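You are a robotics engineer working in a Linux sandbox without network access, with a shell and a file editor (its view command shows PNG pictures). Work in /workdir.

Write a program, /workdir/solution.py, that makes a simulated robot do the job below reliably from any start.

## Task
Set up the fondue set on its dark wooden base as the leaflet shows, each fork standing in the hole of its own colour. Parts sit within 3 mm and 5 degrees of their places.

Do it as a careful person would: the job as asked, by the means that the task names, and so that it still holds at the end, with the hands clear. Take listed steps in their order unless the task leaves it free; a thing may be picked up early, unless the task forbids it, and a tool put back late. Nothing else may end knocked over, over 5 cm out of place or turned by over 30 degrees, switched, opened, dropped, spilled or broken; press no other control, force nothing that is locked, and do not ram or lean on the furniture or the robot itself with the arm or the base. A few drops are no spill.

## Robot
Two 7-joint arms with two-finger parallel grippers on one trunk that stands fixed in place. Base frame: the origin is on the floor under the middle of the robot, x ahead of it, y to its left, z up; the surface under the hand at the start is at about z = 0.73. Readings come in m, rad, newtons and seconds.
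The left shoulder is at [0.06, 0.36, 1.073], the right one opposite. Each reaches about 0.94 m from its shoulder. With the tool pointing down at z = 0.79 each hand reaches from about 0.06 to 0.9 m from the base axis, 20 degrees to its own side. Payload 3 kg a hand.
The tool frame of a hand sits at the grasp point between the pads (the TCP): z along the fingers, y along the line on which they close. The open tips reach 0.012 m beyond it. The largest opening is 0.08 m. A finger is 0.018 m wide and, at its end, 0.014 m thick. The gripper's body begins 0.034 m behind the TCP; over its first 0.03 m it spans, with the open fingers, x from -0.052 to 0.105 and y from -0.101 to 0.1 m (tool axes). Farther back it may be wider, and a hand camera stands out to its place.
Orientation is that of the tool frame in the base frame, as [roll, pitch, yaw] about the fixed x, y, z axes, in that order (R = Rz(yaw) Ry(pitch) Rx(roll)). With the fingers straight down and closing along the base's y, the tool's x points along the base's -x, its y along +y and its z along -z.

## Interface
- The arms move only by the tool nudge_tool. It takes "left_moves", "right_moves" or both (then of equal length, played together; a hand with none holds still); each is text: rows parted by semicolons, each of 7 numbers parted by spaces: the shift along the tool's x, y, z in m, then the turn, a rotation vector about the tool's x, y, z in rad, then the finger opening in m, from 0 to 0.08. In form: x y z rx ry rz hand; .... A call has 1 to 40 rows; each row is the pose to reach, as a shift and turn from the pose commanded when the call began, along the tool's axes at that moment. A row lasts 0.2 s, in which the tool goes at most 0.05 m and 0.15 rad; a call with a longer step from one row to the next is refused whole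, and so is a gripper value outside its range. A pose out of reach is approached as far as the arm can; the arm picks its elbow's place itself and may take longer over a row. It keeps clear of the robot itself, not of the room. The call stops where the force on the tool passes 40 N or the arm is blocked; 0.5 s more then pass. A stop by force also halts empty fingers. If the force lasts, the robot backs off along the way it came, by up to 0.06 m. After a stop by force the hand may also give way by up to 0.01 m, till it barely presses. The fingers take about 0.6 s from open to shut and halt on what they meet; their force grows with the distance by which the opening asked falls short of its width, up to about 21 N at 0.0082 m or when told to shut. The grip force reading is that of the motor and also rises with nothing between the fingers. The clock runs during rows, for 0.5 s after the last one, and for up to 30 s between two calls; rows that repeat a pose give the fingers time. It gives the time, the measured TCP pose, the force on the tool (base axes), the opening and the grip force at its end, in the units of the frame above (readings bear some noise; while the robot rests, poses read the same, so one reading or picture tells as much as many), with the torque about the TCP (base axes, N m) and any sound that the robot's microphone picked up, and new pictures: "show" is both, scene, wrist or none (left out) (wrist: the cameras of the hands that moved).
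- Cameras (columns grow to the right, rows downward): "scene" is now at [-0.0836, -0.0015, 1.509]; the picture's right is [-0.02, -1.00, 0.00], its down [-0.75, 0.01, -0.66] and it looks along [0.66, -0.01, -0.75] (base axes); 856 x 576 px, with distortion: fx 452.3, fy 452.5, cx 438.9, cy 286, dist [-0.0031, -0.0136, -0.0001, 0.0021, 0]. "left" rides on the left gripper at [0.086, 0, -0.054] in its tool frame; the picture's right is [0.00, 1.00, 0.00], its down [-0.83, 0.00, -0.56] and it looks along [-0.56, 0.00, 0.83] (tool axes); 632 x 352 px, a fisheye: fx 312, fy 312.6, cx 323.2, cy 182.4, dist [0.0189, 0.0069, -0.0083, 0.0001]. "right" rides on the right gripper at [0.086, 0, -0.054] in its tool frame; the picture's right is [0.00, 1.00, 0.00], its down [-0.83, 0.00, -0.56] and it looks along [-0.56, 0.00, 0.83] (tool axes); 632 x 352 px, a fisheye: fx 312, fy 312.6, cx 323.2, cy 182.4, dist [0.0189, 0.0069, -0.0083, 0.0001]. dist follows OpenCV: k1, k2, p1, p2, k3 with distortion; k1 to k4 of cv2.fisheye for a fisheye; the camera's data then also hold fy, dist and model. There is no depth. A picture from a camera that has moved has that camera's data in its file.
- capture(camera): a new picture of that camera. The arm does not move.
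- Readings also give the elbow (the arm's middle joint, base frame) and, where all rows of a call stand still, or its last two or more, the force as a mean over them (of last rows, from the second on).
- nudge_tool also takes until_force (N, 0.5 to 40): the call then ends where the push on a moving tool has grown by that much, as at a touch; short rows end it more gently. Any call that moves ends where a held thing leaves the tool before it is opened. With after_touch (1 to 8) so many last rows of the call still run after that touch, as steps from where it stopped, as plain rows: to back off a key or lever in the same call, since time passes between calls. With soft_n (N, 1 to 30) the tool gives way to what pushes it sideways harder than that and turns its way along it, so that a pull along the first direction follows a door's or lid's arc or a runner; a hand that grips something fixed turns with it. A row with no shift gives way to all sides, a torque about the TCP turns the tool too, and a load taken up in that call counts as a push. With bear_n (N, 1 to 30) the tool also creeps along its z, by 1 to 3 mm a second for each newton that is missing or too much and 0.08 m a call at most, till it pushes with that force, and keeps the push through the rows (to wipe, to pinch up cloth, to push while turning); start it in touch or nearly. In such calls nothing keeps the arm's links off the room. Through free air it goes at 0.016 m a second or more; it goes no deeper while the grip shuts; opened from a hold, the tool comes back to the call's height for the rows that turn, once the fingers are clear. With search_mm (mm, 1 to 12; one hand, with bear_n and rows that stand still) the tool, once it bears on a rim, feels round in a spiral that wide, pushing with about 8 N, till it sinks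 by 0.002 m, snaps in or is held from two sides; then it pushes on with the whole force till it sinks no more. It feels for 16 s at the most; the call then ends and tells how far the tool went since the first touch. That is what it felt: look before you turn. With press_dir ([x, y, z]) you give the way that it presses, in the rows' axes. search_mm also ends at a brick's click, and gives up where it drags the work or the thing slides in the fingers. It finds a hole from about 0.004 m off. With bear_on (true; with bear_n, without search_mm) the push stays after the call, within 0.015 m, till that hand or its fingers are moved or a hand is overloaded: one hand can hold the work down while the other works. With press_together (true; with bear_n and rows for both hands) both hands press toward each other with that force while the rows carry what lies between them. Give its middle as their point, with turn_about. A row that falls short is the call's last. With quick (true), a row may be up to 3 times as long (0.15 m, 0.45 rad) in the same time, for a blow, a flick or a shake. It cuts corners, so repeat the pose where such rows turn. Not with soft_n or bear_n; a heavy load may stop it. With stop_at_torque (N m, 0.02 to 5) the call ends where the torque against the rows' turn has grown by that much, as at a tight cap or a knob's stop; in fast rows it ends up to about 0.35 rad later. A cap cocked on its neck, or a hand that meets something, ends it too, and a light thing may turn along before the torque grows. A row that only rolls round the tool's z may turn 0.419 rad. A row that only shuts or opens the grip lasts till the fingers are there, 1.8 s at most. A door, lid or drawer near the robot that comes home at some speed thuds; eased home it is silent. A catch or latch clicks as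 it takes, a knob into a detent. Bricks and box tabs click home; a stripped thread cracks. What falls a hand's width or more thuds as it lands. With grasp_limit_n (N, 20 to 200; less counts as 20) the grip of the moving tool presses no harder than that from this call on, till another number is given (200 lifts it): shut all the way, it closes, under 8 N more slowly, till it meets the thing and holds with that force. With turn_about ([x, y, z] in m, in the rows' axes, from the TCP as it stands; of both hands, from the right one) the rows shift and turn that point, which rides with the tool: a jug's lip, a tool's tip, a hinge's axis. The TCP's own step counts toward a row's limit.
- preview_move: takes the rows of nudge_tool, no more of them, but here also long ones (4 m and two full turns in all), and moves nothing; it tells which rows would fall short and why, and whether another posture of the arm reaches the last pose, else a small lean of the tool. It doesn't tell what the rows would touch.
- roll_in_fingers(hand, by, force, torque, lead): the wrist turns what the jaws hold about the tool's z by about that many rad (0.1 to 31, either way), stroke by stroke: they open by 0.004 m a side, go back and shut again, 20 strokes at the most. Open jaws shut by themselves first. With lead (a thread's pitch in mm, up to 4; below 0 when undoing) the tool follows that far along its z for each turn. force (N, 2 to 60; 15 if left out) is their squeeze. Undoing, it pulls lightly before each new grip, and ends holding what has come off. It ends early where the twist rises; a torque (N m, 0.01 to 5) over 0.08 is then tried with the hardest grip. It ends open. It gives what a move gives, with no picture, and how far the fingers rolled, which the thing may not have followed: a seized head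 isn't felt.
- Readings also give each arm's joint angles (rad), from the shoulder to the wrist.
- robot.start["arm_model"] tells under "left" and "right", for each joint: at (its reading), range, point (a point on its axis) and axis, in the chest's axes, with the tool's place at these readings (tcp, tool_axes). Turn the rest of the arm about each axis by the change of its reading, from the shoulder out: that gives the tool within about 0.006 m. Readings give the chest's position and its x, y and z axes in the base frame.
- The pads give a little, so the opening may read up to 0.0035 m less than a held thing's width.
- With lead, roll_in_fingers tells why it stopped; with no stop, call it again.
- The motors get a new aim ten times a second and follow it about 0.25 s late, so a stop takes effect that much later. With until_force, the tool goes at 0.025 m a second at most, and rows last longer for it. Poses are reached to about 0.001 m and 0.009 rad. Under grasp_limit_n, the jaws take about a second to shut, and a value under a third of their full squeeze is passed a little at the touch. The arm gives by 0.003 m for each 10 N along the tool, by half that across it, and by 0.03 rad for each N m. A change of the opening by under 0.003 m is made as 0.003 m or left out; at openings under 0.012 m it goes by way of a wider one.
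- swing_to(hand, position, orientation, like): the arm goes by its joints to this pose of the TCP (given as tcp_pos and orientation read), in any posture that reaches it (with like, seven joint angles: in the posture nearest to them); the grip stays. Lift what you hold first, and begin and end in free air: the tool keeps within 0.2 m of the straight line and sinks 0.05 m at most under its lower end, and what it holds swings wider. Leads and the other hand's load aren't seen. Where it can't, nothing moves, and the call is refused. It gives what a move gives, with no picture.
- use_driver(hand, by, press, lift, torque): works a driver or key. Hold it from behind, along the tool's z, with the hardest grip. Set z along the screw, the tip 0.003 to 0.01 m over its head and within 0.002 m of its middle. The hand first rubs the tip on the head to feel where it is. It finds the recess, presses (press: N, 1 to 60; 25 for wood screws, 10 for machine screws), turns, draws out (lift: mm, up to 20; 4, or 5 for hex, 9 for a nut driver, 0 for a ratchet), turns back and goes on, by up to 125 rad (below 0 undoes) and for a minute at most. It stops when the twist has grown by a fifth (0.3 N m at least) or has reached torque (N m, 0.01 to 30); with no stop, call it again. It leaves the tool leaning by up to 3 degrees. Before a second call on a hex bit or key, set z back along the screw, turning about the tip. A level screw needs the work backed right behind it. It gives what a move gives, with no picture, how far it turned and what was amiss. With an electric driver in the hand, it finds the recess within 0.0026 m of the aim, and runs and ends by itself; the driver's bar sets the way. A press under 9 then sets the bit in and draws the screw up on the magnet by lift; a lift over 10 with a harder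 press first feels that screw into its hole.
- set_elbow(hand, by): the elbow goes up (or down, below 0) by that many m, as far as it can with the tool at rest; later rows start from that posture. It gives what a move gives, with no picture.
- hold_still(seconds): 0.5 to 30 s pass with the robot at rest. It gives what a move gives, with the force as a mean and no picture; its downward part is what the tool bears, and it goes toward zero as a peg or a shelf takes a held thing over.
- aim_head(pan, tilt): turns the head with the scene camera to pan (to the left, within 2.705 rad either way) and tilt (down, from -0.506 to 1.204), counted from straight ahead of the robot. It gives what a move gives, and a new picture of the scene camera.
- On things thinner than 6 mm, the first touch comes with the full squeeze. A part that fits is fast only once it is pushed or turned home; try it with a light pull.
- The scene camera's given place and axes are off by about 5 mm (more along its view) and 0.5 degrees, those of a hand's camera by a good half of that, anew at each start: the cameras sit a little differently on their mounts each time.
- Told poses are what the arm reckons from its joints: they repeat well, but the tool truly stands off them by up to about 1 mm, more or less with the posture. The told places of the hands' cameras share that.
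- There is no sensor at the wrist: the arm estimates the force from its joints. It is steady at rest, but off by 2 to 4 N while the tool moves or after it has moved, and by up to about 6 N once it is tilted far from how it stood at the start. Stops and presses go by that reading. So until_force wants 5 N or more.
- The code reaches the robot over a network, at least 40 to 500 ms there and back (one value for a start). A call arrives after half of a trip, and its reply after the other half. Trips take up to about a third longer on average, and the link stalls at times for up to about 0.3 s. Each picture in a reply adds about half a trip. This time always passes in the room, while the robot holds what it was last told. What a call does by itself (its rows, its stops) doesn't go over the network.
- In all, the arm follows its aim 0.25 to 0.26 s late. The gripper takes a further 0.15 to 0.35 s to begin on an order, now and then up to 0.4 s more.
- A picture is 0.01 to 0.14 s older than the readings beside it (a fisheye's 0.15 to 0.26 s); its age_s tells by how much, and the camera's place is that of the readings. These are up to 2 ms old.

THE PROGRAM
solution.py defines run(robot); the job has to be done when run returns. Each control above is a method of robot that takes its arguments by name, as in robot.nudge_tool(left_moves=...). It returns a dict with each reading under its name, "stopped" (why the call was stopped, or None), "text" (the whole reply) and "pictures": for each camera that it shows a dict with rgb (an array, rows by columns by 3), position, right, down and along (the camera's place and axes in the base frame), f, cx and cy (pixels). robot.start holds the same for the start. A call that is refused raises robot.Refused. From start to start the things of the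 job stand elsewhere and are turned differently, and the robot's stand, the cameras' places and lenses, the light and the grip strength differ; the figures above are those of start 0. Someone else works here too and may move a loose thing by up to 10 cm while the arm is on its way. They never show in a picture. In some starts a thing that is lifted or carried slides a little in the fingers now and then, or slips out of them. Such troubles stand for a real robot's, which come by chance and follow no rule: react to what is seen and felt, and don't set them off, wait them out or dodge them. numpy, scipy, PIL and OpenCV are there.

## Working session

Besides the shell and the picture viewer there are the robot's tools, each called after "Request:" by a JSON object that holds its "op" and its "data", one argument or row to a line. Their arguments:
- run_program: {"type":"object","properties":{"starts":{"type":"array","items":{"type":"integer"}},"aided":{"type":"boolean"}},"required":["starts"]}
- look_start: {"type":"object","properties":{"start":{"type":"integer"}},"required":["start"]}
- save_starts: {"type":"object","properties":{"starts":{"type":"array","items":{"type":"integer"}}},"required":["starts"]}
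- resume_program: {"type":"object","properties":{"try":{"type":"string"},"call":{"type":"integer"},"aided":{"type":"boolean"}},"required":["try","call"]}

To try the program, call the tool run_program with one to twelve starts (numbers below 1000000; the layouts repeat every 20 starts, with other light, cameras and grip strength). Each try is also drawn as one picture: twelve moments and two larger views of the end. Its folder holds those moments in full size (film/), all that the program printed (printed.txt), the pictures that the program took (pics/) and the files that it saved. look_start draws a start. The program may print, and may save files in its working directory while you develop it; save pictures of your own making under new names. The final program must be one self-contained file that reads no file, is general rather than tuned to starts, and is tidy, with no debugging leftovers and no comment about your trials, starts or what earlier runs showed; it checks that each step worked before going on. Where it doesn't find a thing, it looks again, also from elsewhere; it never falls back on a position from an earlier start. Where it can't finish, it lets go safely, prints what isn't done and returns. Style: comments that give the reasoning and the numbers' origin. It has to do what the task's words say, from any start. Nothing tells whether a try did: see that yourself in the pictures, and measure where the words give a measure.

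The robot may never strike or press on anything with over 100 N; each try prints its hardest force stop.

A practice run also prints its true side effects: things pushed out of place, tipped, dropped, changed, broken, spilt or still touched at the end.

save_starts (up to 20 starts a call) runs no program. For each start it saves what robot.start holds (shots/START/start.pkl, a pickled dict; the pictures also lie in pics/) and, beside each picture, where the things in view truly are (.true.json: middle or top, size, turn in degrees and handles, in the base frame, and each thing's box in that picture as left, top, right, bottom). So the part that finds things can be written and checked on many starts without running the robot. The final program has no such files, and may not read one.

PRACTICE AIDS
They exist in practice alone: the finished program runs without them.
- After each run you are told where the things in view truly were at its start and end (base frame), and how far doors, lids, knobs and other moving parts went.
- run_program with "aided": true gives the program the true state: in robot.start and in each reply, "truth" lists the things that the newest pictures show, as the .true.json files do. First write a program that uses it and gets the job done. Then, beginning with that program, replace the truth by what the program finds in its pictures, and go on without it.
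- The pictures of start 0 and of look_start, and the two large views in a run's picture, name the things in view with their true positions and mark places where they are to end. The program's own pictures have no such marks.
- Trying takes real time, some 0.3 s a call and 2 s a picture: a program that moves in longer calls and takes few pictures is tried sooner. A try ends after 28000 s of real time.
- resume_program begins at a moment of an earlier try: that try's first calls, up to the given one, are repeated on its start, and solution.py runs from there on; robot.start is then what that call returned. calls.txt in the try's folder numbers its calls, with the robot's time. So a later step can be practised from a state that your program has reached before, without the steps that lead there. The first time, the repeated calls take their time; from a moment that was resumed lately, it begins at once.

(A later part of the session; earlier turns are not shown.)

Request:
{"op": "run_program", "data": {
  "starts": [230,232,235,236,239,244,240,241,242,243,245,246],
  "aided": true
}}

```text
start 230: the program ran to its end; ended at 687 s after 206 calls; force stops 0; side effects: none; picture: runs/027_start230/film.png
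truly, at the start (base frame, m): burner cup middle [0.547, -0.032, 0.754], turned -19.0 degrees; burner crown middle [0.625, -0.12, 0.751], turned 90.0 degrees; stand leg middle [0.615, -0.2, 0.786], turned 90.0 degrees; stand leg middle [0.615, -0.245, 0.786], turned 90.0 degrees; stand leg middle [0.615, -0.29, 0.786], turned 90.0 degrees; pot ring middle [0.795, -0.48, 0.751], turned 90.0 degrees; cheese pot middle [0.784, 0.103, 0.779], turned 75.0 degrees; splash collar middle [0.637, -0.4, 0.751], turned 90.0 degrees; fondue fork middle [0.625, 0.203, 0.836], turned 90.0 degrees; fondue fork middle [0.625, 0.077, 0.836], turned 90.0 degrees; fondue fork middle [0.625, 0.245, 0.836], turned 90.0 degrees; fondue fork middle [0.625, 0.035, 0.836], turned 90.0 degrees; fondue fork middle [0.625, 0.161, 0.836], turned 90.0 degrees; fondue fork middle [0.625, 0.119, 0.836], turned 90.0 degrees; fondue leaflet middle [0.45, -0.35, 0.863], turned 90.0 degrees; peg middle [0.455, 0.205, 0.738], turned -175.0 degrees
truly, at the end (base frame, m): burner cup middle [0.777, -0.15, 0.767], turned -94.0 degrees; burner crown middle [0.777, -0.15, 0.79], turned 120.0 degrees; stand leg middle [0.807, -0.098, 0.794], turned -165.0 degrees; stand leg middle [0.807, -0.201, 0.794], turned 158.0 degrees; stand leg middle [0.718, -0.15, 0.794], turned 76.0 degrees; pot ring middle [0.778, -0.149, 0.833], turned -150.0 degrees; cheese pot middle [0.777, -0.149, 0.871], turned 90.0 degrees; splash collar middle [0.778, -0.149, 0.915], turned 67.0 degrees; fondue fork middle [0.827, -0.277, 0.846], turned 90.0 degrees; fondue fork middle [0.777, -0.277, 0.846], turned 90.0 degrees; fondue fork middle [0.727, -0.276, 0.846], turned 90.0 degrees; fondue fork middle [0.827, -0.022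, 0.846], turned 90.0 degrees; fondue fork middle [0.777, -0.023, 0.846], turned 90.0 degrees; fondue fork middle [0.727, -0.022, 0.846], turned 90.0 degrees; teal t-shirt middle [0.518, 0.528, 0.752], its own corners (two of the hem, then the upper outer ends) [[0.476, 0.548, 0.731], [0.511, 0.514, 0.752], [0.434, 0.595, 0.733], [0.486, 0.454, 0.731]], the middle of its top edge [0.617, 0.606, 0.734], 24% lying open; fondue leaflet middle [0.45, -0.35, 0.863], turned 90.0 degrees
 TROUBLES  misfits cu0.3 cr0.2 le0.2 le0.2 le0.2 ri0.4 po0.3 co0.5 fo0.4 fo0.2 fo0.3 fo0.5 fo0.1 fo0.3 []

start 232: the program ran to its end; ended at 732 s after 198 calls; force stops 0; side effects: none; picture: runs/027_start232/film.png
truly, at the start (base frame, m): burner cup middle [0.466, 0.21, 0.757], turned 140.0 degrees; burner crown middle [0.45, 0.106, 0.748], turned -153.0 degrees; stand leg middle [0.515, -0.1, 0.786], turned 90.0 degrees; stand leg middle [0.515, -0.145, 0.786], turned 90.0 degrees; stand leg middle [0.515, -0.19, 0.786], turned 90.0 degrees; pot ring middle [0.695, -0.38, 0.751], turned 90.0 degrees; cheese pot middle [0.669, 0.327, 0.779], turned -20.0 degrees; splash collar middle [0.537, -0.3, 0.751], turned 90.0 degrees; fondue fork middle [0.525, 0.303, 0.836], turned 90.0 degrees; fondue fork middle [0.525, 0.177, 0.836], turned 90.0 degrees; fondue fork middle [0.525, 0.345, 0.836], turned 90.0 degrees; fondue fork middle [0.525, 0.135, 0.836], turned 90.0 degrees; fondue fork middle [0.525, 0.261, 0.836], turned 90.0 degrees; fondue fork middle [0.525, 0.219, 0.836], turned 90.0 degrees; fondue parts board middle [0.615, -0.05, 0.749], turned 90.0 degrees; fondue leaflet middle [0.348, -0.277, 0.863], turned 90.0 degrees
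truly, at the end (base frame, m): burner cup middle [0.677, -0.05, 0.767], turned 119.0 degrees; burner crown middle [0.678, -0.05, 0.79], turned -151.0 degrees; stand leg middle [0.706, 0.001, 0.794], turned 142.0 degrees; stand leg middle [0.706, -0.102, 0.794], turned 83.0 degrees; stand leg middle [0.617, -0.05, 0.794], turned 90.0 degrees; pot ring middle [0.677, -0.049, 0.833], turned -150.0 degrees; cheese pot middle [0.677, -0.05, 0.871], turned -90.0 degrees; splash collar middle [0.677, -0.049, 0.915], turned 120.0 degrees; fondue fork middle [0.727, -0.177, 0.846], turned 90.0 degrees; fondue fork middle [0.677, -0.177, 0.846], turned 90.0 degrees; fondue fork middle [0.627, -0.177, 0.846], turned -90.0 degrees; fondue fork middle [0.726, 0.077, 0.846], turned 90.0 degrees; fondue fork middle [0.676, 0.077, 0.846], turned 90.0 degrees; fondue fork middle [0.627, 0.077, 0.846], turned 90.0 degrees; teal t-shirt middle [0.418, 0.628, 0.752], its own corners (two of the hem, then the upper outer ends) [[0.376, 0.648, 0.731], [0.411, 0.614, 0.752], [0.334, 0.695, 0.733], [0.386, 0.554, 0.731]], the middle of its top edge [0.518, 0.706, 0.734], 24% lying open
 TROUBLES  misfits cu0.4 cr0.3 le0.2 le0.2 le0.2 ri0.2 po0.4 co0.6 fo0.2 fo0.3 fo0.3 fo0.3 fo0.2 fo0.3 []

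start 235: the program ran to its end; ended at 725 s after 221 calls; force stops 0; side effects: none; picture: runs/027_start235/film.png
truly, at the start (base frame, m): burner cup middle [0.481, 0.031, 0.752], turned -64.0 degrees; burner crown middle [0.594, 0.059, 0.751], turned -144.0 degrees; stand leg middle [0.565, -0.1, 0.786], turned 90.0 degrees; stand leg middle [0.565, -0.145, 0.786], turned 90.0 degrees; stand leg middle [0.565, -0.19, 0.786], turned 90.0 degrees; pot ring middle [0.745, -0.38, 0.751], turned 90.0 degrees; cheese pot middle [0.828, 0.233, 0.778], turned -165.0 degrees; splash collar middle [0.587, -0.3, 0.751], turned 90.0 degrees; fondue fork middle [0.575, 0.303, 0.836], turned 90.0 degrees; fondue fork middle [0.575, 0.177, 0.836], turned 90.0 degrees; fondue fork middle [0.575, 0.345, 0.836], turned 90.0 degrees; fondue fork middle [0.575, 0.135, 0.836], turned 90.0 degrees; fondue fork middle [0.575, 0.261, 0.836], turned 90.0 degrees; fondue fork middle [0.575, 0.219, 0.836], turned 90.0 degrees; peg middle [0.405, 0.305, 0.738], turned -175.0 degrees; peg middle [0.41, 0.25, 0.738], turned 174.0 degrees
truly, at the end (base frame, m): burner cup middle [0.726, -0.051, 0.767], turned -18.0 degrees; burner crown middle [0.725, -0.05, 0.79], turned 180.0 degrees; stand leg middle [0.757, 0.0, 0.794], turned -157.0 degrees; stand leg middle [0.756, -0.102, 0.794], turned 151.0 degrees; stand leg middle [0.667, -0.051, 0.794], turned 90.0 degrees; pot ring middle [0.726, -0.051, 0.833], turned -150.0 degrees; cheese pot middle [0.726, -0.052, 0.871], turned -90.0 degrees; splash collar middle [0.727, -0.052, 0.915], turned 97.0 degrees; fondue fork middle [0.777, -0.178, 0.846], turned -90.0 degrees; fondue fork middle [0.727,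 -0.177, 0.846], turned 90.0 degrees; fondue fork middle [0.676, -0.177, 0.846], turned -90.0 degrees; fondue fork middle [0.776, 0.077, 0.846], turned 90.0 degrees; fondue fork middle [0.727, 0.077, 0.846], turned 90.0 degrees; fondue fork middle [0.676, 0.077, 0.846], turned 90.0 degrees; teal t-shirt middle [0.468, 0.628, 0.752], its own corners (two of the hem, then the upper outer ends) [[0.426, 0.648, 0.731], [0.461, 0.614, 0.752], [0.384, 0.695, 0.733], [0.436, 0.554, 0.731]], the middle of its top edge [0.568, 0.706, 0.734], 24% lying open
 TROUBLES  misfits cu0.4 cr0.6 le0.1 le0.2 le0.2 ri0.4 po0.5 co0.8 fo0.2 fo0.1 fo0.1 fo0.3 fo0.2 fo0.2 []

start 236: the program ran to its end; ended at 797 s after 235 calls; force stops 0; side effects: none; picture: runs/027_start236/film.png
truly, at the start (base frame, m): burner cup middle [0.553, 0.081, 0.756], turned 30.0 degrees; burner crown middle [0.648, 0.016, 0.751], turned 106.0 degrees; stand leg middle [0.615, -0.1, 0.786], turned 90.0 degrees; stand leg middle [0.615, -0.145, 0.786], turned 90.0 degrees; stand leg middle [0.615, -0.19, 0.786], turned 90.0 degrees; pot ring middle [0.795, -0.38, 0.751], turned 90.0 degrees; cheese pot middle [0.82, 0.277, 0.779], turned 87.0 degrees; splash collar middle [0.637, -0.3, 0.751], turned 90.0 degrees; fondue fork middle [0.625, 0.303, 0.836], turned 90.0 degrees; fondue fork middle [0.625, 0.177, 0.836], turned 90.0 degrees; fondue fork middle [0.625, 0.345, 0.836], turned 90.0 degrees; fondue fork middle [0.625, 0.135, 0.836], turned 90.0 degrees; fondue fork middle [0.625, 0.261, 0.836], turned 90.0 degrees; fondue fork middle [0.625, 0.219, 0.836], turned 90.0 degrees; fondue leaflet middle [0.45, -0.25, 0.863], turned 90.0 degrees; peg middle [0.455, 0.305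, 0.738], turned -175.0 degrees
truly, at the end (base frame, m): burner cup middle [0.776, -0.049, 0.767], turned -61.0 degrees; burner crown middle [0.776, -0.05, 0.79], turned -151.0 degrees; stand leg middle [0.807, 0.001, 0.794], turned -120.0 degrees; stand leg middle [0.807, -0.101, 0.794], turned -172.0 degrees; stand leg middle [0.718, -0.05, 0.794], turned 90.0 degrees; pot ring middle [0.776, -0.05, 0.833], turned -150.0 degrees; cheese pot middle [0.777, -0.049, 0.871], turned 90.0 degrees; splash collar middle [0.776, -0.049, 0.915], turned 47.0 degrees; fondue fork middle [0.827, -0.177, 0.846], turned -90.0 degrees; fondue fork middle [0.777, -0.177, 0.846], turned 90.0 degrees; fondue fork middle [0.727, -0.177, 0.846], turned 90.0 degrees; fondue fork middle [0.827, 0.077, 0.846], turned -90.0 degrees; fondue fork middle [0.777, 0.077, 0.846], turned 90.0 degrees; fondue fork middle [0.727, 0.078, 0.846], turned 90.0 degrees; teal t-shirt middle [0.518, 0.628, 0.752], its own corners (two of the hem, then the upper outer ends) [[0.476, 0.648, 0.731], [0.511, 0.614, 0.752], [0.434, 0.695, 0.733], [0.486, 0.554, 0.731]], the middle of its top edge [0.617, 0.706, 0.734], 24% lying open
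 TROUBLES #33 the fingers closed on 0.0 mm, not on the crown misfits cu0.3 cr0.3 le0.2 le0.1 le0.2 ri0.2 po0.3 co0.2 fo0.1 fo0.1 fo0.1 fo0.2 fo0.2 fo0.1 []

start 239: the program ran to its end; ended at 1165 s after 317 calls; force stops 0; side effects: none; picture: runs/027_start239/film.png
truly, at the start (base frame, m): burner cup middle [0.586, 0.106, 0.757], turned 97.0 degrees; burner crown middle [0.543, -0.064, 0.751], turned 143.0 degrees; stand leg middle [0.515, -0.15, 0.786], turned 90.0 degrees; stand leg middle [0.515, -0.195, 0.786], turned 90.0 degrees; stand leg middle [0.515, -0.24, 0.786], turned 90.0 degrees; pot ring middle [0.695, -0.43, 0.751], turned 90.0 degrees; cheese pot middle [0.652, 0.262, 0.779], turned -164.0 degrees; splash collar middle [0.537, -0.35, 0.751], turned 90.0 degrees; fondue fork middle [0.525, 0.253, 0.836], turned 90.0 degrees; fondue fork middle [0.525, 0.127, 0.836], turned 90.0 degrees; fondue fork middle [0.525, 0.295, 0.836], turned 90.0 degrees; fondue fork middle [0.525, 0.085, 0.836], turned 90.0 degrees; fondue fork middle [0.525, 0.211, 0.836], turned 90.0 degrees; fondue fork middle [0.525, 0.169, 0.836], turned 90.0 degrees; fondue base middle [0.677, -0.1, 0.761], turned 90.0 degrees; fondue leaflet middle [0.35, -0.3, 0.863], turned 90.0 degrees
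truly, at the end (base frame, m): burner cup middle [0.678, -0.1, 0.767], turned 97.0 degrees; burner crown middle [0.679, -0.099, 0.79], turned 148.0 degrees; stand leg middle [0.706, -0.151, 0.794], turned 91.0 degrees; stand leg middle [0.618, -0.1, 0.794], turned 100.0 degrees; pot ring middle [0.677, -0.101, 0.833], turned -150.0 degrees; cheese pot middle [0.677, -0.099, 0.871], turned 90.0 degrees; splash collar middle [0.677, -0.101, 0.915], turned 106.0 degrees; fondue fork middle [0.727, -0.227, 0.846], turned 90.0 degrees; fondue fork middle [0.677, -0.227, 0.846], turned 90.0 degrees; fondue fork middle [0.627, -0.227, 0.846], turned -90.0 degrees; fondue fork middle [0.727, 0.027, 0.846], turned 90.0 degrees; fondue fork middle [0.677, 0.027, 0.846], turned 90.0 degrees; fondue fork middle [0.627, 0.027, 0.846], turned 89.0 degrees; teal t-shirt middle [0.418, 0.578, 0.752], its own corners (two of the hem, then the upper outer ends) [[0.376, 0.598, 0.731], [0.411, 0.564, 0.752], [0.334, 0.645, 0.733], [0.386, 0.504, 0.731]], the middle of its top edge [0.517, 0.656, 0.734], 24% lying open
 TROUBLES #21 SLIP, #107 the cup does not go in misfits cu0.4 cr0.5 le0.3 le0.3 le0.2 ri0.2 po0.1 co0.2 fo0.1 fo0.6 fo0.1 fo0.5 fo0.3 fo0.3 []

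start 244: the program ran to its end; ended at 957 s after 252 calls; force stops 0; side effects: none; picture: runs/027_start244/film.png
truly, at the start (base frame, m): burner cup middle [0.713, 0.04, 0.757], turned -103.0 degrees; burner crown middle [0.809, -0.124, 0.747], turned 44.0 degrees; stand leg middle [0.735, 0.1, 0.786], turned -90.0 degrees; stand leg middle [0.735, 0.145, 0.786], turned -90.0 degrees; stand leg middle [0.735, 0.19, 0.786], turned -90.0 degrees; pot ring middle [0.555, 0.38, 0.751], turned -90.0 degrees; cheese pot middle [0.484, -0.259, 0.779], turned -173.0 degrees; splash collar middle [0.713, 0.3, 0.751], turned -90.0 degrees; fondue fork middle [0.725, -0.303, 0.836], turned -90.0 degrees; fondue fork middle [0.725, -0.177, 0.836], turned -90.0 degrees; fondue fork middle [0.725, -0.345, 0.836], turned -90.0 degrees; fondue fork middle [0.725, -0.135, 0.836], turned -90.0 degrees; fondue fork middle [0.725, -0.261, 0.836], turned -90.0 degrees; fondue fork middle [0.725, -0.219, 0.836], turned -90.0 degrees; fondue base middle [0.573, 0.05, 0.761], turned -90.0 degrees; fondue parts board middle [0.635, 0.05, 0.749], turned -90.0 degrees
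truly, at the end (base frame, m): burner cup middle [0.573, 0.049, 0.767], turned 92.0 degrees; stand leg middle [0.543, -0.001, 0.794], turned -112.0 degrees; stand leg middle [0.544, 0.101, 0.794], turned -1.0 degrees; pot ring middle [0.574, 0.05, 0.833], turned 150.0 degrees; cheese pot middle [0.574, 0.05, 0.871], turned -90.0 degrees; splash collar middle [0.574, 0.049, 0.915], turned -98.0 degrees; fondue fork middle [0.725, -0.303, 0.836], turned -90.0 degrees; fondue fork middle [0.725, -0.177, 0.836], turned -90.0 degrees; fondue fork middle [0.625, 0.138, 0.773], turned -102.0 degrees; fondue fork middle [0.725, -0.135, 0.836], turned -90.0 degrees; fondue fork middle [0.725, -0.261, 0.836], turned -90.0 degrees; fondue fork middle [0.725, -0.219, 0.836], turned -90.0 degrees; serviette middle [0.39, -0.723, 0.747], its own corners [[0.393, -0.654, 0.733], [0.321, -0.71, 0.731], [0.37, -0.859, 0.731], [0.47, -0.72, 0.731]], 34% lying open
 TROUBLES #60 SLIP, #180 SLIP, #190 SLIP, #212 SLIP, #219 no grip on the fork has room and reach, #224 no grip on the fork has room and reach, #229 no grip on the fork has room and reach, #234 no grip on the fork has room and reach, #240 no grip on the fork has room and reach, #245 no grip on the fork has room and reach, #250 no grip on the fork has room and reach, #252 the fork did not get to its place misfits cu0.3 cr0.2 le0.2 le0.1 le0.2 ri0.2 po0.5 co0.4 foinf fo128.4 fo173.5 fo58.3 fo79.4 fo70.0 ['Not done: the fork did not get to its place. Not in place: fork, fork, fork, fork, fork, fork.\n']

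start 240: the program ran to its end; ended at 681 s after 195 calls; force stops 0; side effects: none; picture: runs/027_start240/film.png
truly, at the start (base frame, m): burner cup middle [0.447, 0.09, 0.754], turned -26.0 degrees; burner crown middle [0.525, -0.07, 0.751], turned 90.0 degrees; stand leg middle [0.515, -0.15, 0.786], turned 90.0 degrees; stand leg middle [0.515, -0.195, 0.786], turned 90.0 degrees; stand leg middle [0.515, -0.24, 0.786], turned 90.0 degrees; pot ring middle [0.695, -0.43, 0.751], turned 90.0 degrees; cheese pot middle [0.647, 0.211, 0.779], turned -169.0 degrees; splash collar middle [0.537, -0.35, 0.751], turned 90.0 degrees; fondue fork middle [0.525, 0.253, 0.836], turned 90.0 degrees; fondue fork middle [0.525, 0.127, 0.836], turned 90.0 degrees; fondue fork middle [0.525, 0.295, 0.836], turned 90.0 degrees; fondue fork middle [0.525, 0.085, 0.836], turned 90.0 degrees; fondue fork middle [0.525, 0.211, 0.836], turned 90.0 degrees; fondue fork middle [0.525, 0.169, 0.836], turned 90.0 degrees; peg middle [0.355, 0.255, 0.738], turned -175.0 degrees; peg middle [0.36, 0.2, 0.738], turned 174.0 degrees
truly, at the end (base frame, m): burner cup middle [0.676, -0.1, 0.767], turned -48.0 degrees; burner crown middle [0.676, -0.099, 0.79], turned 90.0 degrees; stand leg middle [0.706, -0.151, 0.794], turned 91.0 degrees; stand leg middle [0.618, -0.1, 0.794], turned 99.0 degrees; pot ring middle [0.676, -0.1, 0.833], turned -150.0 degrees; cheese pot middle [0.676, -0.101, 0.871], turned 91.0 degrees; splash collar middle [0.677, -0.1, 0.915], turned 83.0 degrees; fondue fork middle [0.727, -0.227, 0.846], turned 90.0 degrees; fondue fork middle [0.677, -0.227, 0.846], turned 90.0 degrees; fondue fork middle [0.627, -0.227, 0.846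], turned -90.0 degrees; fondue fork middle [0.727, 0.027, 0.846], turned 90.0 degrees; fondue fork middle [0.677, 0.027, 0.846], turned 90.0 degrees; fondue fork middle [0.627, 0.027, 0.846], turned 90.0 degrees; teal t-shirt middle [0.418, 0.578, 0.752], its own corners (two of the hem, then the upper outer ends) [[0.376, 0.598, 0.731], [0.411, 0.564, 0.752], [0.334, 0.645, 0.733], [0.386, 0.504, 0.731]], the middle of its top edge [0.518, 0.656, 0.734], 24% lying open; fondue leaflet middle [0.35, -0.3, 0.863], turned 90.0 degrees
 TROUBLES  misfits cu0.4 cr0.5 le0.3 le0.2 le0.2 ri0.3 po0.3 co0.2 fo0.7 fo1.0 fo0.3 fo0.5 fo0.3 fo0.1 []

start 241: the program ran to its end; ended at 725 s after 199 calls; force stops 0; side effects: none; picture: runs/027_start241/film.png
truly, at the start (base frame, m): burner cup middle [0.485, 0.174, 0.753], turned -177.0 degrees; burner crown middle [0.558, -0.161, 0.751], turned 37.0 degrees; stand leg middle [0.565, -0.25, 0.786], turned 90.0 degrees; stand leg middle [0.565, -0.295, 0.786], turned 90.0 degrees; stand leg middle [0.565, -0.34, 0.786], turned 90.0 degrees; pot ring middle [0.745, -0.53, 0.751], turned 90.0 degrees; cheese pot middle [0.785, 0.111, 0.779], turned 134.0 degrees; splash collar middle [0.587, -0.45, 0.751], turned 90.0 degrees; fondue fork middle [0.575, 0.153, 0.836], turned 90.0 degrees; fondue fork middle [0.575, 0.027, 0.836], turned 90.0 degrees; fondue fork middle [0.575, 0.195, 0.836], turned 90.0 degrees; fondue fork middle [0.575, -0.015, 0.836], turned 90.0 degrees; fondue fork middle [0.575, 0.111, 0.836], turned 90.0 degrees; fondue fork middle [0.575, 0.069, 0.836], turned 90.0 degrees; fondue leaflet middle [0.4, -0.4, 0.863], turned 90.0 degrees; peg middle [0.405, 0.155, 0.738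], turned -175.0 degrees
truly, at the end (base frame, m): burner cup middle [0.728, -0.2, 0.767], turned 168.0 degrees; burner crown middle [0.728, -0.2, 0.79], turned 1.0 degrees; stand leg middle [0.756, -0.149, 0.794], turned 129.0 degrees; stand leg middle [0.757, -0.251, 0.794], turned 82.0 degrees; stand leg middle [0.668, -0.2, 0.794], turned 95.0 degrees; pot ring middle [0.727, -0.2, 0.833], turned -150.0 degrees; cheese pot middle [0.728, -0.2, 0.871], turned 90.0 degrees; splash collar middle [0.728, -0.2, 0.915], turned 16.0 degrees; fondue fork middle [0.777, -0.327, 0.846], turned 90.0 degrees; fondue fork middle [0.727, -0.326, 0.846], turned 90.0 degrees; fondue fork middle [0.677, -0.327, 0.846], turned 90.0 degrees; fondue fork middle [0.777, -0.073, 0.846], turned 90.0 degrees; fondue fork middle [0.727, -0.073, 0.846], turned 90.0 degrees; fondue fork middle [0.677, -0.072, 0.846], turned 90.0 degrees; fondue leaflet middle [0.4, -0.4, 0.863], turned 90.0 degrees; teal t-shirt middle [0.468, 0.478, 0.752], its own corners (two of the hem, then the upper outer ends) [[0.426, 0.498, 0.731], [0.461, 0.464, 0.752], [0.384, 0.545, 0.733], [0.436, 0.404, 0.731]], the middle of its top edge [0.567, 0.556, 0.734], 24% lying open
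 TROUBLES #119 SLIP misfits cu0.2 cr0.4 le0.1 le0.1 le0.1 ri0.2 po0.5 co0.6 fo0.3 fo0.5 fo0.4 fo0.4 fo0.1 fo0.3 []

start 242: the program ran to its end; ended at 1238 s after 373 calls; force stops 0; side effects: none; picture: runs/027_start242/film.png
truly, at the start (base frame, m): burner cup middle [0.517, 0.054, 0.757], turned -14.0 degrees; burner crown middle [0.493, -0.062, 0.747], turned -62.0 degrees; stand leg middle [0.565, -0.2, 0.786], turned 90.0 degrees; stand leg middle [0.565, -0.245, 0.786], turned 90.0 degrees; stand leg middle [0.565, -0.29, 0.786], turned 90.0 degrees; pot ring middle [0.745, -0.48, 0.751], turned 90.0 degrees; cheese pot middle [0.737, 0.11, 0.779], turned 102.0 degrees; splash collar middle [0.587, -0.4, 0.751], turned 90.0 degrees; fondue fork middle [0.575, 0.203, 0.836], turned 90.0 degrees; fondue fork middle [0.575, 0.077, 0.836], turned 90.0 degrees; fondue fork middle [0.575, 0.245, 0.836], turned 90.0 degrees; fondue fork middle [0.575, 0.035, 0.836], turned 90.0 degrees; fondue fork middle [0.575, 0.161, 0.836], turned 90.0 degrees; fondue fork middle [0.575, 0.119, 0.836], turned 90.0 degrees; fondue parts board middle [0.665, -0.15, 0.749], turned 90.0 degrees; peg middle [0.405, 0.205, 0.738], turned -175.0 degrees
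truly, at the end (base frame, m): burner cup middle [0.727, -0.15, 0.767], turned -29.0 degrees; burner crown middle [0.727, -0.15, 0.79], turned -30.0 degrees; stand leg middle [0.756, -0.099, 0.794], turned 121.0 degrees; stand leg middle [0.756, -0.201, 0.794], turned 90.0 degrees; stand leg middle [0.668, -0.15, 0.794], turned 92.0 degrees; pot ring middle [0.726, -0.15, 0.833], turned -150.0 degrees; cheese pot middle [0.727, -0.149, 0.871], turned 90.0 degrees; splash collar middle [0.728, -0.15, 0.915], turned 114.0 degrees; fondue fork middle [0.777, -0.276, 0.846], turned -89.0 degrees; fondue fork middle [0.727, -0.277, 0.846], turned 90.0 degrees; fondue fork middle [0.678, -0.277, 0.846], turned 92.0 degrees; fondue fork middle [0.777, -0.023, 0.846], turned 90.0 degrees; fondue fork middle [0.727, -0.022, 0.846], turned 90.0 degrees; fondue fork middle [0.677, -0.023, 0.846], turned 90.0 degrees; teal t-shirt middle [0.468, 0.528, 0.752], its own corners (two of the hem, then the upper outer ends) [[0.426, 0.548, 0.731], [0.461, 0.514, 0.752], [0.384, 0.595, 0.733], [0.436, 0.454, 0.731]], the middle of its top edge [0.567, 0.606, 0.734], 24% lying open; fondue leaflet middle [0.398, -0.364, 0.863], turned 90.0 degrees
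 TROUBLES #44 the leg has slid too far in the fingers to be ca, #138 the fork has slid too far in the fingers to be c, #172 the fork does not go in, #185 the fingers closed on 0.0 mm, not on the fork, #198 the fingers met something on the way to the fork, #256 the fork has slid too far in the fingers to be c, #275 the fork has slid too far in the fingers to be c, #308 the fork does not go in misfits cu0.5 cr0.3 le0.2 le0.2 le0.2 ri0.3 po0.4 co0.5 fo0.6 fo0.8 fo0.1 fo0.5 fo0.1 fo0.2 []

start 243: the program ran to its end; ended at 645 s after 188 calls; force stops 0; side effects: none; picture: runs/027_start243/film.png
truly, at the start (base frame, m): burner cup middle [0.463, 0.13, 0.757], turned -61.0 degrees; burner crown middle [0.551, -0.088, 0.751], turned -102.0 degrees; stand leg middle [0.515, -0.2, 0.786], turned 90.0 degrees; stand leg middle [0.515, -0.245, 0.786], turned 90.0 degrees; stand leg middle [0.515, -0.29, 0.786], turned 90.0 degrees; pot ring middle [0.695, -0.48, 0.751], turned 90.0 degrees; cheese pot middle [0.656, 0.201, 0.779], turned -174.0 degrees; splash collar middle [0.537, -0.4, 0.751], turned 90.0 degrees; fondue fork middle [0.525, 0.203, 0.836], turned 90.0 degrees; fondue fork middle [0.525, 0.077, 0.836], turned 90.0 degrees; fondue fork middle [0.525, 0.245, 0.836], turned 90.0 degrees; fondue fork middle [0.525, 0.035, 0.836], turned 90.0 degrees; fondue fork middle [0.525, 0.161, 0.836], turned 90.0 degrees; fondue fork middle [0.525, 0.119, 0.836], turned 90.0 degrees; fondue base middle [0.677, -0.15, 0.761], turned 90.0 degrees; fondue parts board middle [0.615, -0.15, 0.749], turned 90.0 degrees
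truly, at the end (base frame, m): burner cup middle [0.677, -0.15, 0.767], turned -90.0 degrees; burner crown middle [0.677, -0.15, 0.79], turned -119.0 degrees; stand leg middle [0.707, -0.2, 0.794], turned 82.0 degrees; stand leg middle [0.618, -0.15, 0.794], turned 90.0 degrees; pot ring middle [0.677, -0.15, 0.833], turned -150.0 degrees; cheese pot middle [0.677, -0.15, 0.871], turned -89.0 degrees; splash collar middle [0.676, -0.15, 0.915], turned 111.0 degrees; fondue fork middle [0.727, -0.277, 0.846], turned 90.0 degrees; fondue fork middle [0.677, -0.277, 0.846], turned 90.0 degrees; fondue fork middle [0.627, -0.277, 0.846], turned 90.0 degrees; fondue fork middle [0.727, -0.023, 0.846], turned 90.0 degrees; fondue fork middle [0.677, -0.022, 0.846], turned 90.0 degrees; fondue fork middle [0.627, -0.023, 0.846], turned 89.0 degrees; teal t-shirt middle [0.418, 0.528, 0.752], its own corners (two of the hem, then the upper outer ends) [[0.376, 0.548, 0.731], [0.411, 0.514, 0.752], [0.334, 0.595, 0.733], [0.386, 0.454, 0.731]], the middle of its top edge [0.517, 0.606, 0.734], 24% lying open; fondue leaflet middle [0.344, -0.413, 0.863], turned 90.0 degrees
 TROUBLES  misfits cu0.3 cr0.2 le0.3 le0.1 le0.1 ri0.1 po0.2 co0.3 fo0.3 fo0.2 fo0.3 fo0.2 fo0.1 fo0.2 []

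start 245: the program ran to its end; ended at 705 s after 209 calls; force stops 0; side effects: none; picture: runs/027_start245/film.png
truly, at the start (base frame, m): burner cup middle [0.461, 0.082, 0.757], turned -78.0 degrees; burner crown middle [0.528, -0.088, 0.751], turned 3.0 degrees; stand leg middle [0.515, -0.15, 0.786], turned 90.0 degrees; stand leg middle [0.515, -0.195, 0.786], turned 90.0 degrees; stand leg middle [0.515, -0.24, 0.786], turned 90.0 degrees; pot ring middle [0.695, -0.43, 0.751], turned 90.0 degrees; cheese pot middle [0.716, 0.18, 0.779], turned 14.0 degrees; splash collar middle [0.537, -0.35, 0.751], turned 90.0 degrees; fondue fork middle [0.525, 0.253, 0.836], turned 90.0 degrees; fondue fork middle [0.525, 0.127, 0.836], turned 90.0 degrees; fondue fork middle [0.525, 0.295, 0.836], turned 90.0 degrees; fondue fork middle [0.525, 0.085, 0.836], turned 90.0 degrees; fondue fork middle [0.525, 0.211, 0.836], turned 90.0 degrees; fondue fork middle [0.525, 0.169, 0.836], turned 90.0 degrees; fondue base middle [0.677, -0.1, 0.761], turned 90.0 degrees; fondue parts board middle [0.615, -0.1, 0.749], turned 90.0 degrees
truly, at the end (base frame, m): burner cup middle [0.677, -0.099, 0.767], turned -101.0 degrees; burner crown middle [0.677, -0.099, 0.79], turned 1.0 degrees; stand leg middle [0.706, -0.151, 0.794], turned 91.0 degrees; stand leg middle [0.618, -0.1, 0.794], turned 98.0 degrees; pot ring middle [0.677, -0.1, 0.833], turned -150.0 degrees; cheese pot middle [0.677, -0.099, 0.871], turned -89.0 degrees; splash collar middle [0.678, -0.1, 0.915], turned 93.0 degrees; fondue fork middle [0.727, -0.227, 0.846], turned 89.0 degrees; fondue fork middle [0.677, -0.226, 0.846], turned 90.0 degrees; fondue fork middle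 [0.627, -0.227, 0.846], turned -90.0 degrees; fondue fork middle [0.727, 0.028, 0.846], turned 90.0 degrees; fondue fork middle [0.677, 0.027, 0.846], turned 90.0 degrees; fondue fork middle [0.627, 0.027, 0.846], turned 90.0 degrees; teal t-shirt middle [0.418, 0.578, 0.752], its own corners (two of the hem, then the upper outer ends) [[0.376, 0.598, 0.731], [0.411, 0.564, 0.752], [0.334, 0.645, 0.733], [0.386, 0.504, 0.731]], the middle of its top edge [0.517, 0.656, 0.734], 24% lying open; fondue leaflet middle [0.35, -0.3, 0.863], turned 90.0 degrees
 TROUBLES  misfits cu0.5 cr0.4 le0.3 le0.3 le0.3 ri0.2 po0.1 co0.3 fo0.6 fo0.6 fo0.3 fo0.4 fo0.4 fo0.1 []

start 246: the program ran to its end; ended at 786 s after 237 calls; force stops 0; side effects: none; picture: runs/027_start246/film.png
truly, at the start (base frame, m): burner cup middle [0.474, 0.131, 0.757], turned -103.0 degrees; burner crown middle [0.525, -0.17, 0.751], turned 90.0 degrees; stand leg middle [0.515, -0.25, 0.786], turned 90.0 degrees; stand leg middle [0.515, -0.295, 0.786], turned 90.0 degrees; stand leg middle [0.515, -0.34, 0.786], turned 90.0 degrees; pot ring middle [0.695, -0.53, 0.751], turned 90.0 degrees; cheese pot middle [0.708, 0.087, 0.779], turned 159.0 degrees; splash collar middle [0.537, -0.45, 0.751], turned 90.0 degrees; fondue fork middle [0.525, 0.153, 0.836], turned 90.0 degrees; fondue fork middle [0.525, 0.027, 0.836], turned 90.0 degrees; fondue fork middle [0.525, 0.195, 0.836], turned 90.0 degrees; fondue fork middle [0.525, -0.015, 0.836], turned 90.0 degrees; fondue fork middle [0.525, 0.111, 0.836], turned 90.0 degrees; fondue fork middle [0.525, 0.069, 0.836], turned 90.0 degrees; peg middle [0.355, 0.155, 0.738], turned -175.0 degrees; peg middle [0.36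, 0.1, 0.738], turned 174.0 degrees
truly, at the end (base frame, m): burner cup middle [0.677, -0.2, 0.767], turned 91.0 degrees; burner crown middle [0.677, -0.2, 0.79], turned 90.0 degrees; stand leg middle [0.707, -0.149, 0.794], turned 68.0 degrees; stand leg middle [0.707, -0.251, 0.794], turned 83.0 degrees; stand leg middle [0.618, -0.2, 0.794], turned 96.0 degrees; pot ring middle [0.677, -0.201, 0.833], turned -150.0 degrees; cheese pot middle [0.677, -0.2, 0.871], turned 90.0 degrees; splash collar middle [0.677, -0.201, 0.915], turned 113.0 degrees; fondue fork middle [0.727, -0.327, 0.846], turned -90.0 degrees; fondue fork middle [0.677, -0.326, 0.846], turned 90.0 degrees; fondue fork middle [0.627, -0.326, 0.846], turned 90.0 degrees; fondue fork middle [0.727, -0.073, 0.846], turned 90.0 degrees; fondue fork middle [0.677, -0.072, 0.846], turned 90.0 degrees; fondue fork middle [0.627, -0.073, 0.846], turned 90.0 degrees; fondue leaflet middle [0.35, -0.4, 0.863], turned 90.0 degrees; teal t-shirt middle [0.418, 0.478, 0.752], its own corners (two of the hem, then the upper outer ends) [[0.376, 0.498, 0.731], [0.411, 0.464, 0.752], [0.334, 0.545, 0.733], [0.386, 0.404, 0.731]], the middle of its top edge [0.517, 0.556, 0.734], 24% lying open
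 TROUBLES #131 SLIP misfits cu0.3 cr0.2 le0.1 le0.3 le0.1 ri0.3 po0.2 co0.2 fo0.4 fo0.5 fo0.2 fo0.3 fo0.1 fo0.0 []
```

```bash
cd /workdir; ls; wc -l src/*; ls runs | tail -30; cat dev/opts.py
```

```text
__pycache__
dev
pics
runs
shots
solution.py
src
src_ctx10
src_ctx11
src_ctx12
src_ctx5
src_ctx6
src_ctx8
src_ctx9
start0
tools_truth.py
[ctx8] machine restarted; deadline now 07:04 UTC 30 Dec
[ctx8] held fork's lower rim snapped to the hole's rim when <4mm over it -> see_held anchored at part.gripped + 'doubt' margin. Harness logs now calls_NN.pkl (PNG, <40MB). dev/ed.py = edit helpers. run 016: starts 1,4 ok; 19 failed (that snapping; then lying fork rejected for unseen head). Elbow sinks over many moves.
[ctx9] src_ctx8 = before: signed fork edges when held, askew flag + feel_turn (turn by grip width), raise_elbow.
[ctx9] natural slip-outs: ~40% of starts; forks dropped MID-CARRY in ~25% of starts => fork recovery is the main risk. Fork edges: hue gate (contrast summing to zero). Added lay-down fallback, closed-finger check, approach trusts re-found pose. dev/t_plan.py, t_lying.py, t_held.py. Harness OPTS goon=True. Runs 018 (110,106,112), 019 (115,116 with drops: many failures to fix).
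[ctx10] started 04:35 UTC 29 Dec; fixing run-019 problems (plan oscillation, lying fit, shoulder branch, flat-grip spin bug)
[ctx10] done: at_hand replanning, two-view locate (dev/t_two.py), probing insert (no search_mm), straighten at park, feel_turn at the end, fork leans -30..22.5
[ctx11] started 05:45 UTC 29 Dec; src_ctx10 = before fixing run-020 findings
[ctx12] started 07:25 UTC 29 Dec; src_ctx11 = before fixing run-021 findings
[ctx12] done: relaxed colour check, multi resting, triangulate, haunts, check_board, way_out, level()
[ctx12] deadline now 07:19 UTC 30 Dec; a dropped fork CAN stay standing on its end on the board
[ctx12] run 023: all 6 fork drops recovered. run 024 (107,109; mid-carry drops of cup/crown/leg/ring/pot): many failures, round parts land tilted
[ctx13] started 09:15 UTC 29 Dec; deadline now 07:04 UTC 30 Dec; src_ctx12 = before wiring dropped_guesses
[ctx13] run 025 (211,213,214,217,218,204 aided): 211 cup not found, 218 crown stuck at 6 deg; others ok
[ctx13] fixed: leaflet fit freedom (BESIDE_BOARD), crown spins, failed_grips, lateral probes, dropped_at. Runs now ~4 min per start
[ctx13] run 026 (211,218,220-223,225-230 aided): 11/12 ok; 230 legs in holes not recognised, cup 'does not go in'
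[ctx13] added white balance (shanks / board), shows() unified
   482 src/10_core.py
   307 src/20_space.py
   424 src/30_kit.py
   384 src/40_table.py
   231 src/50_moves.py
   580 src/60_job.py
  2408 total
025_start204
025_start211
025_start213
025_start214
025_start217
025_start218
026_start211
026_start218
026_start220
026_start221
026_start222
026_start223
026_start225
026_start226
026_start227
026_start228
026_start229
026_start230
027_start230
027_start232
027_start235
027_start236
027_start239
027_start240
027_start241
027_start242
027_start243
027_start244
027_start245
027_start246

OPTS={}
```

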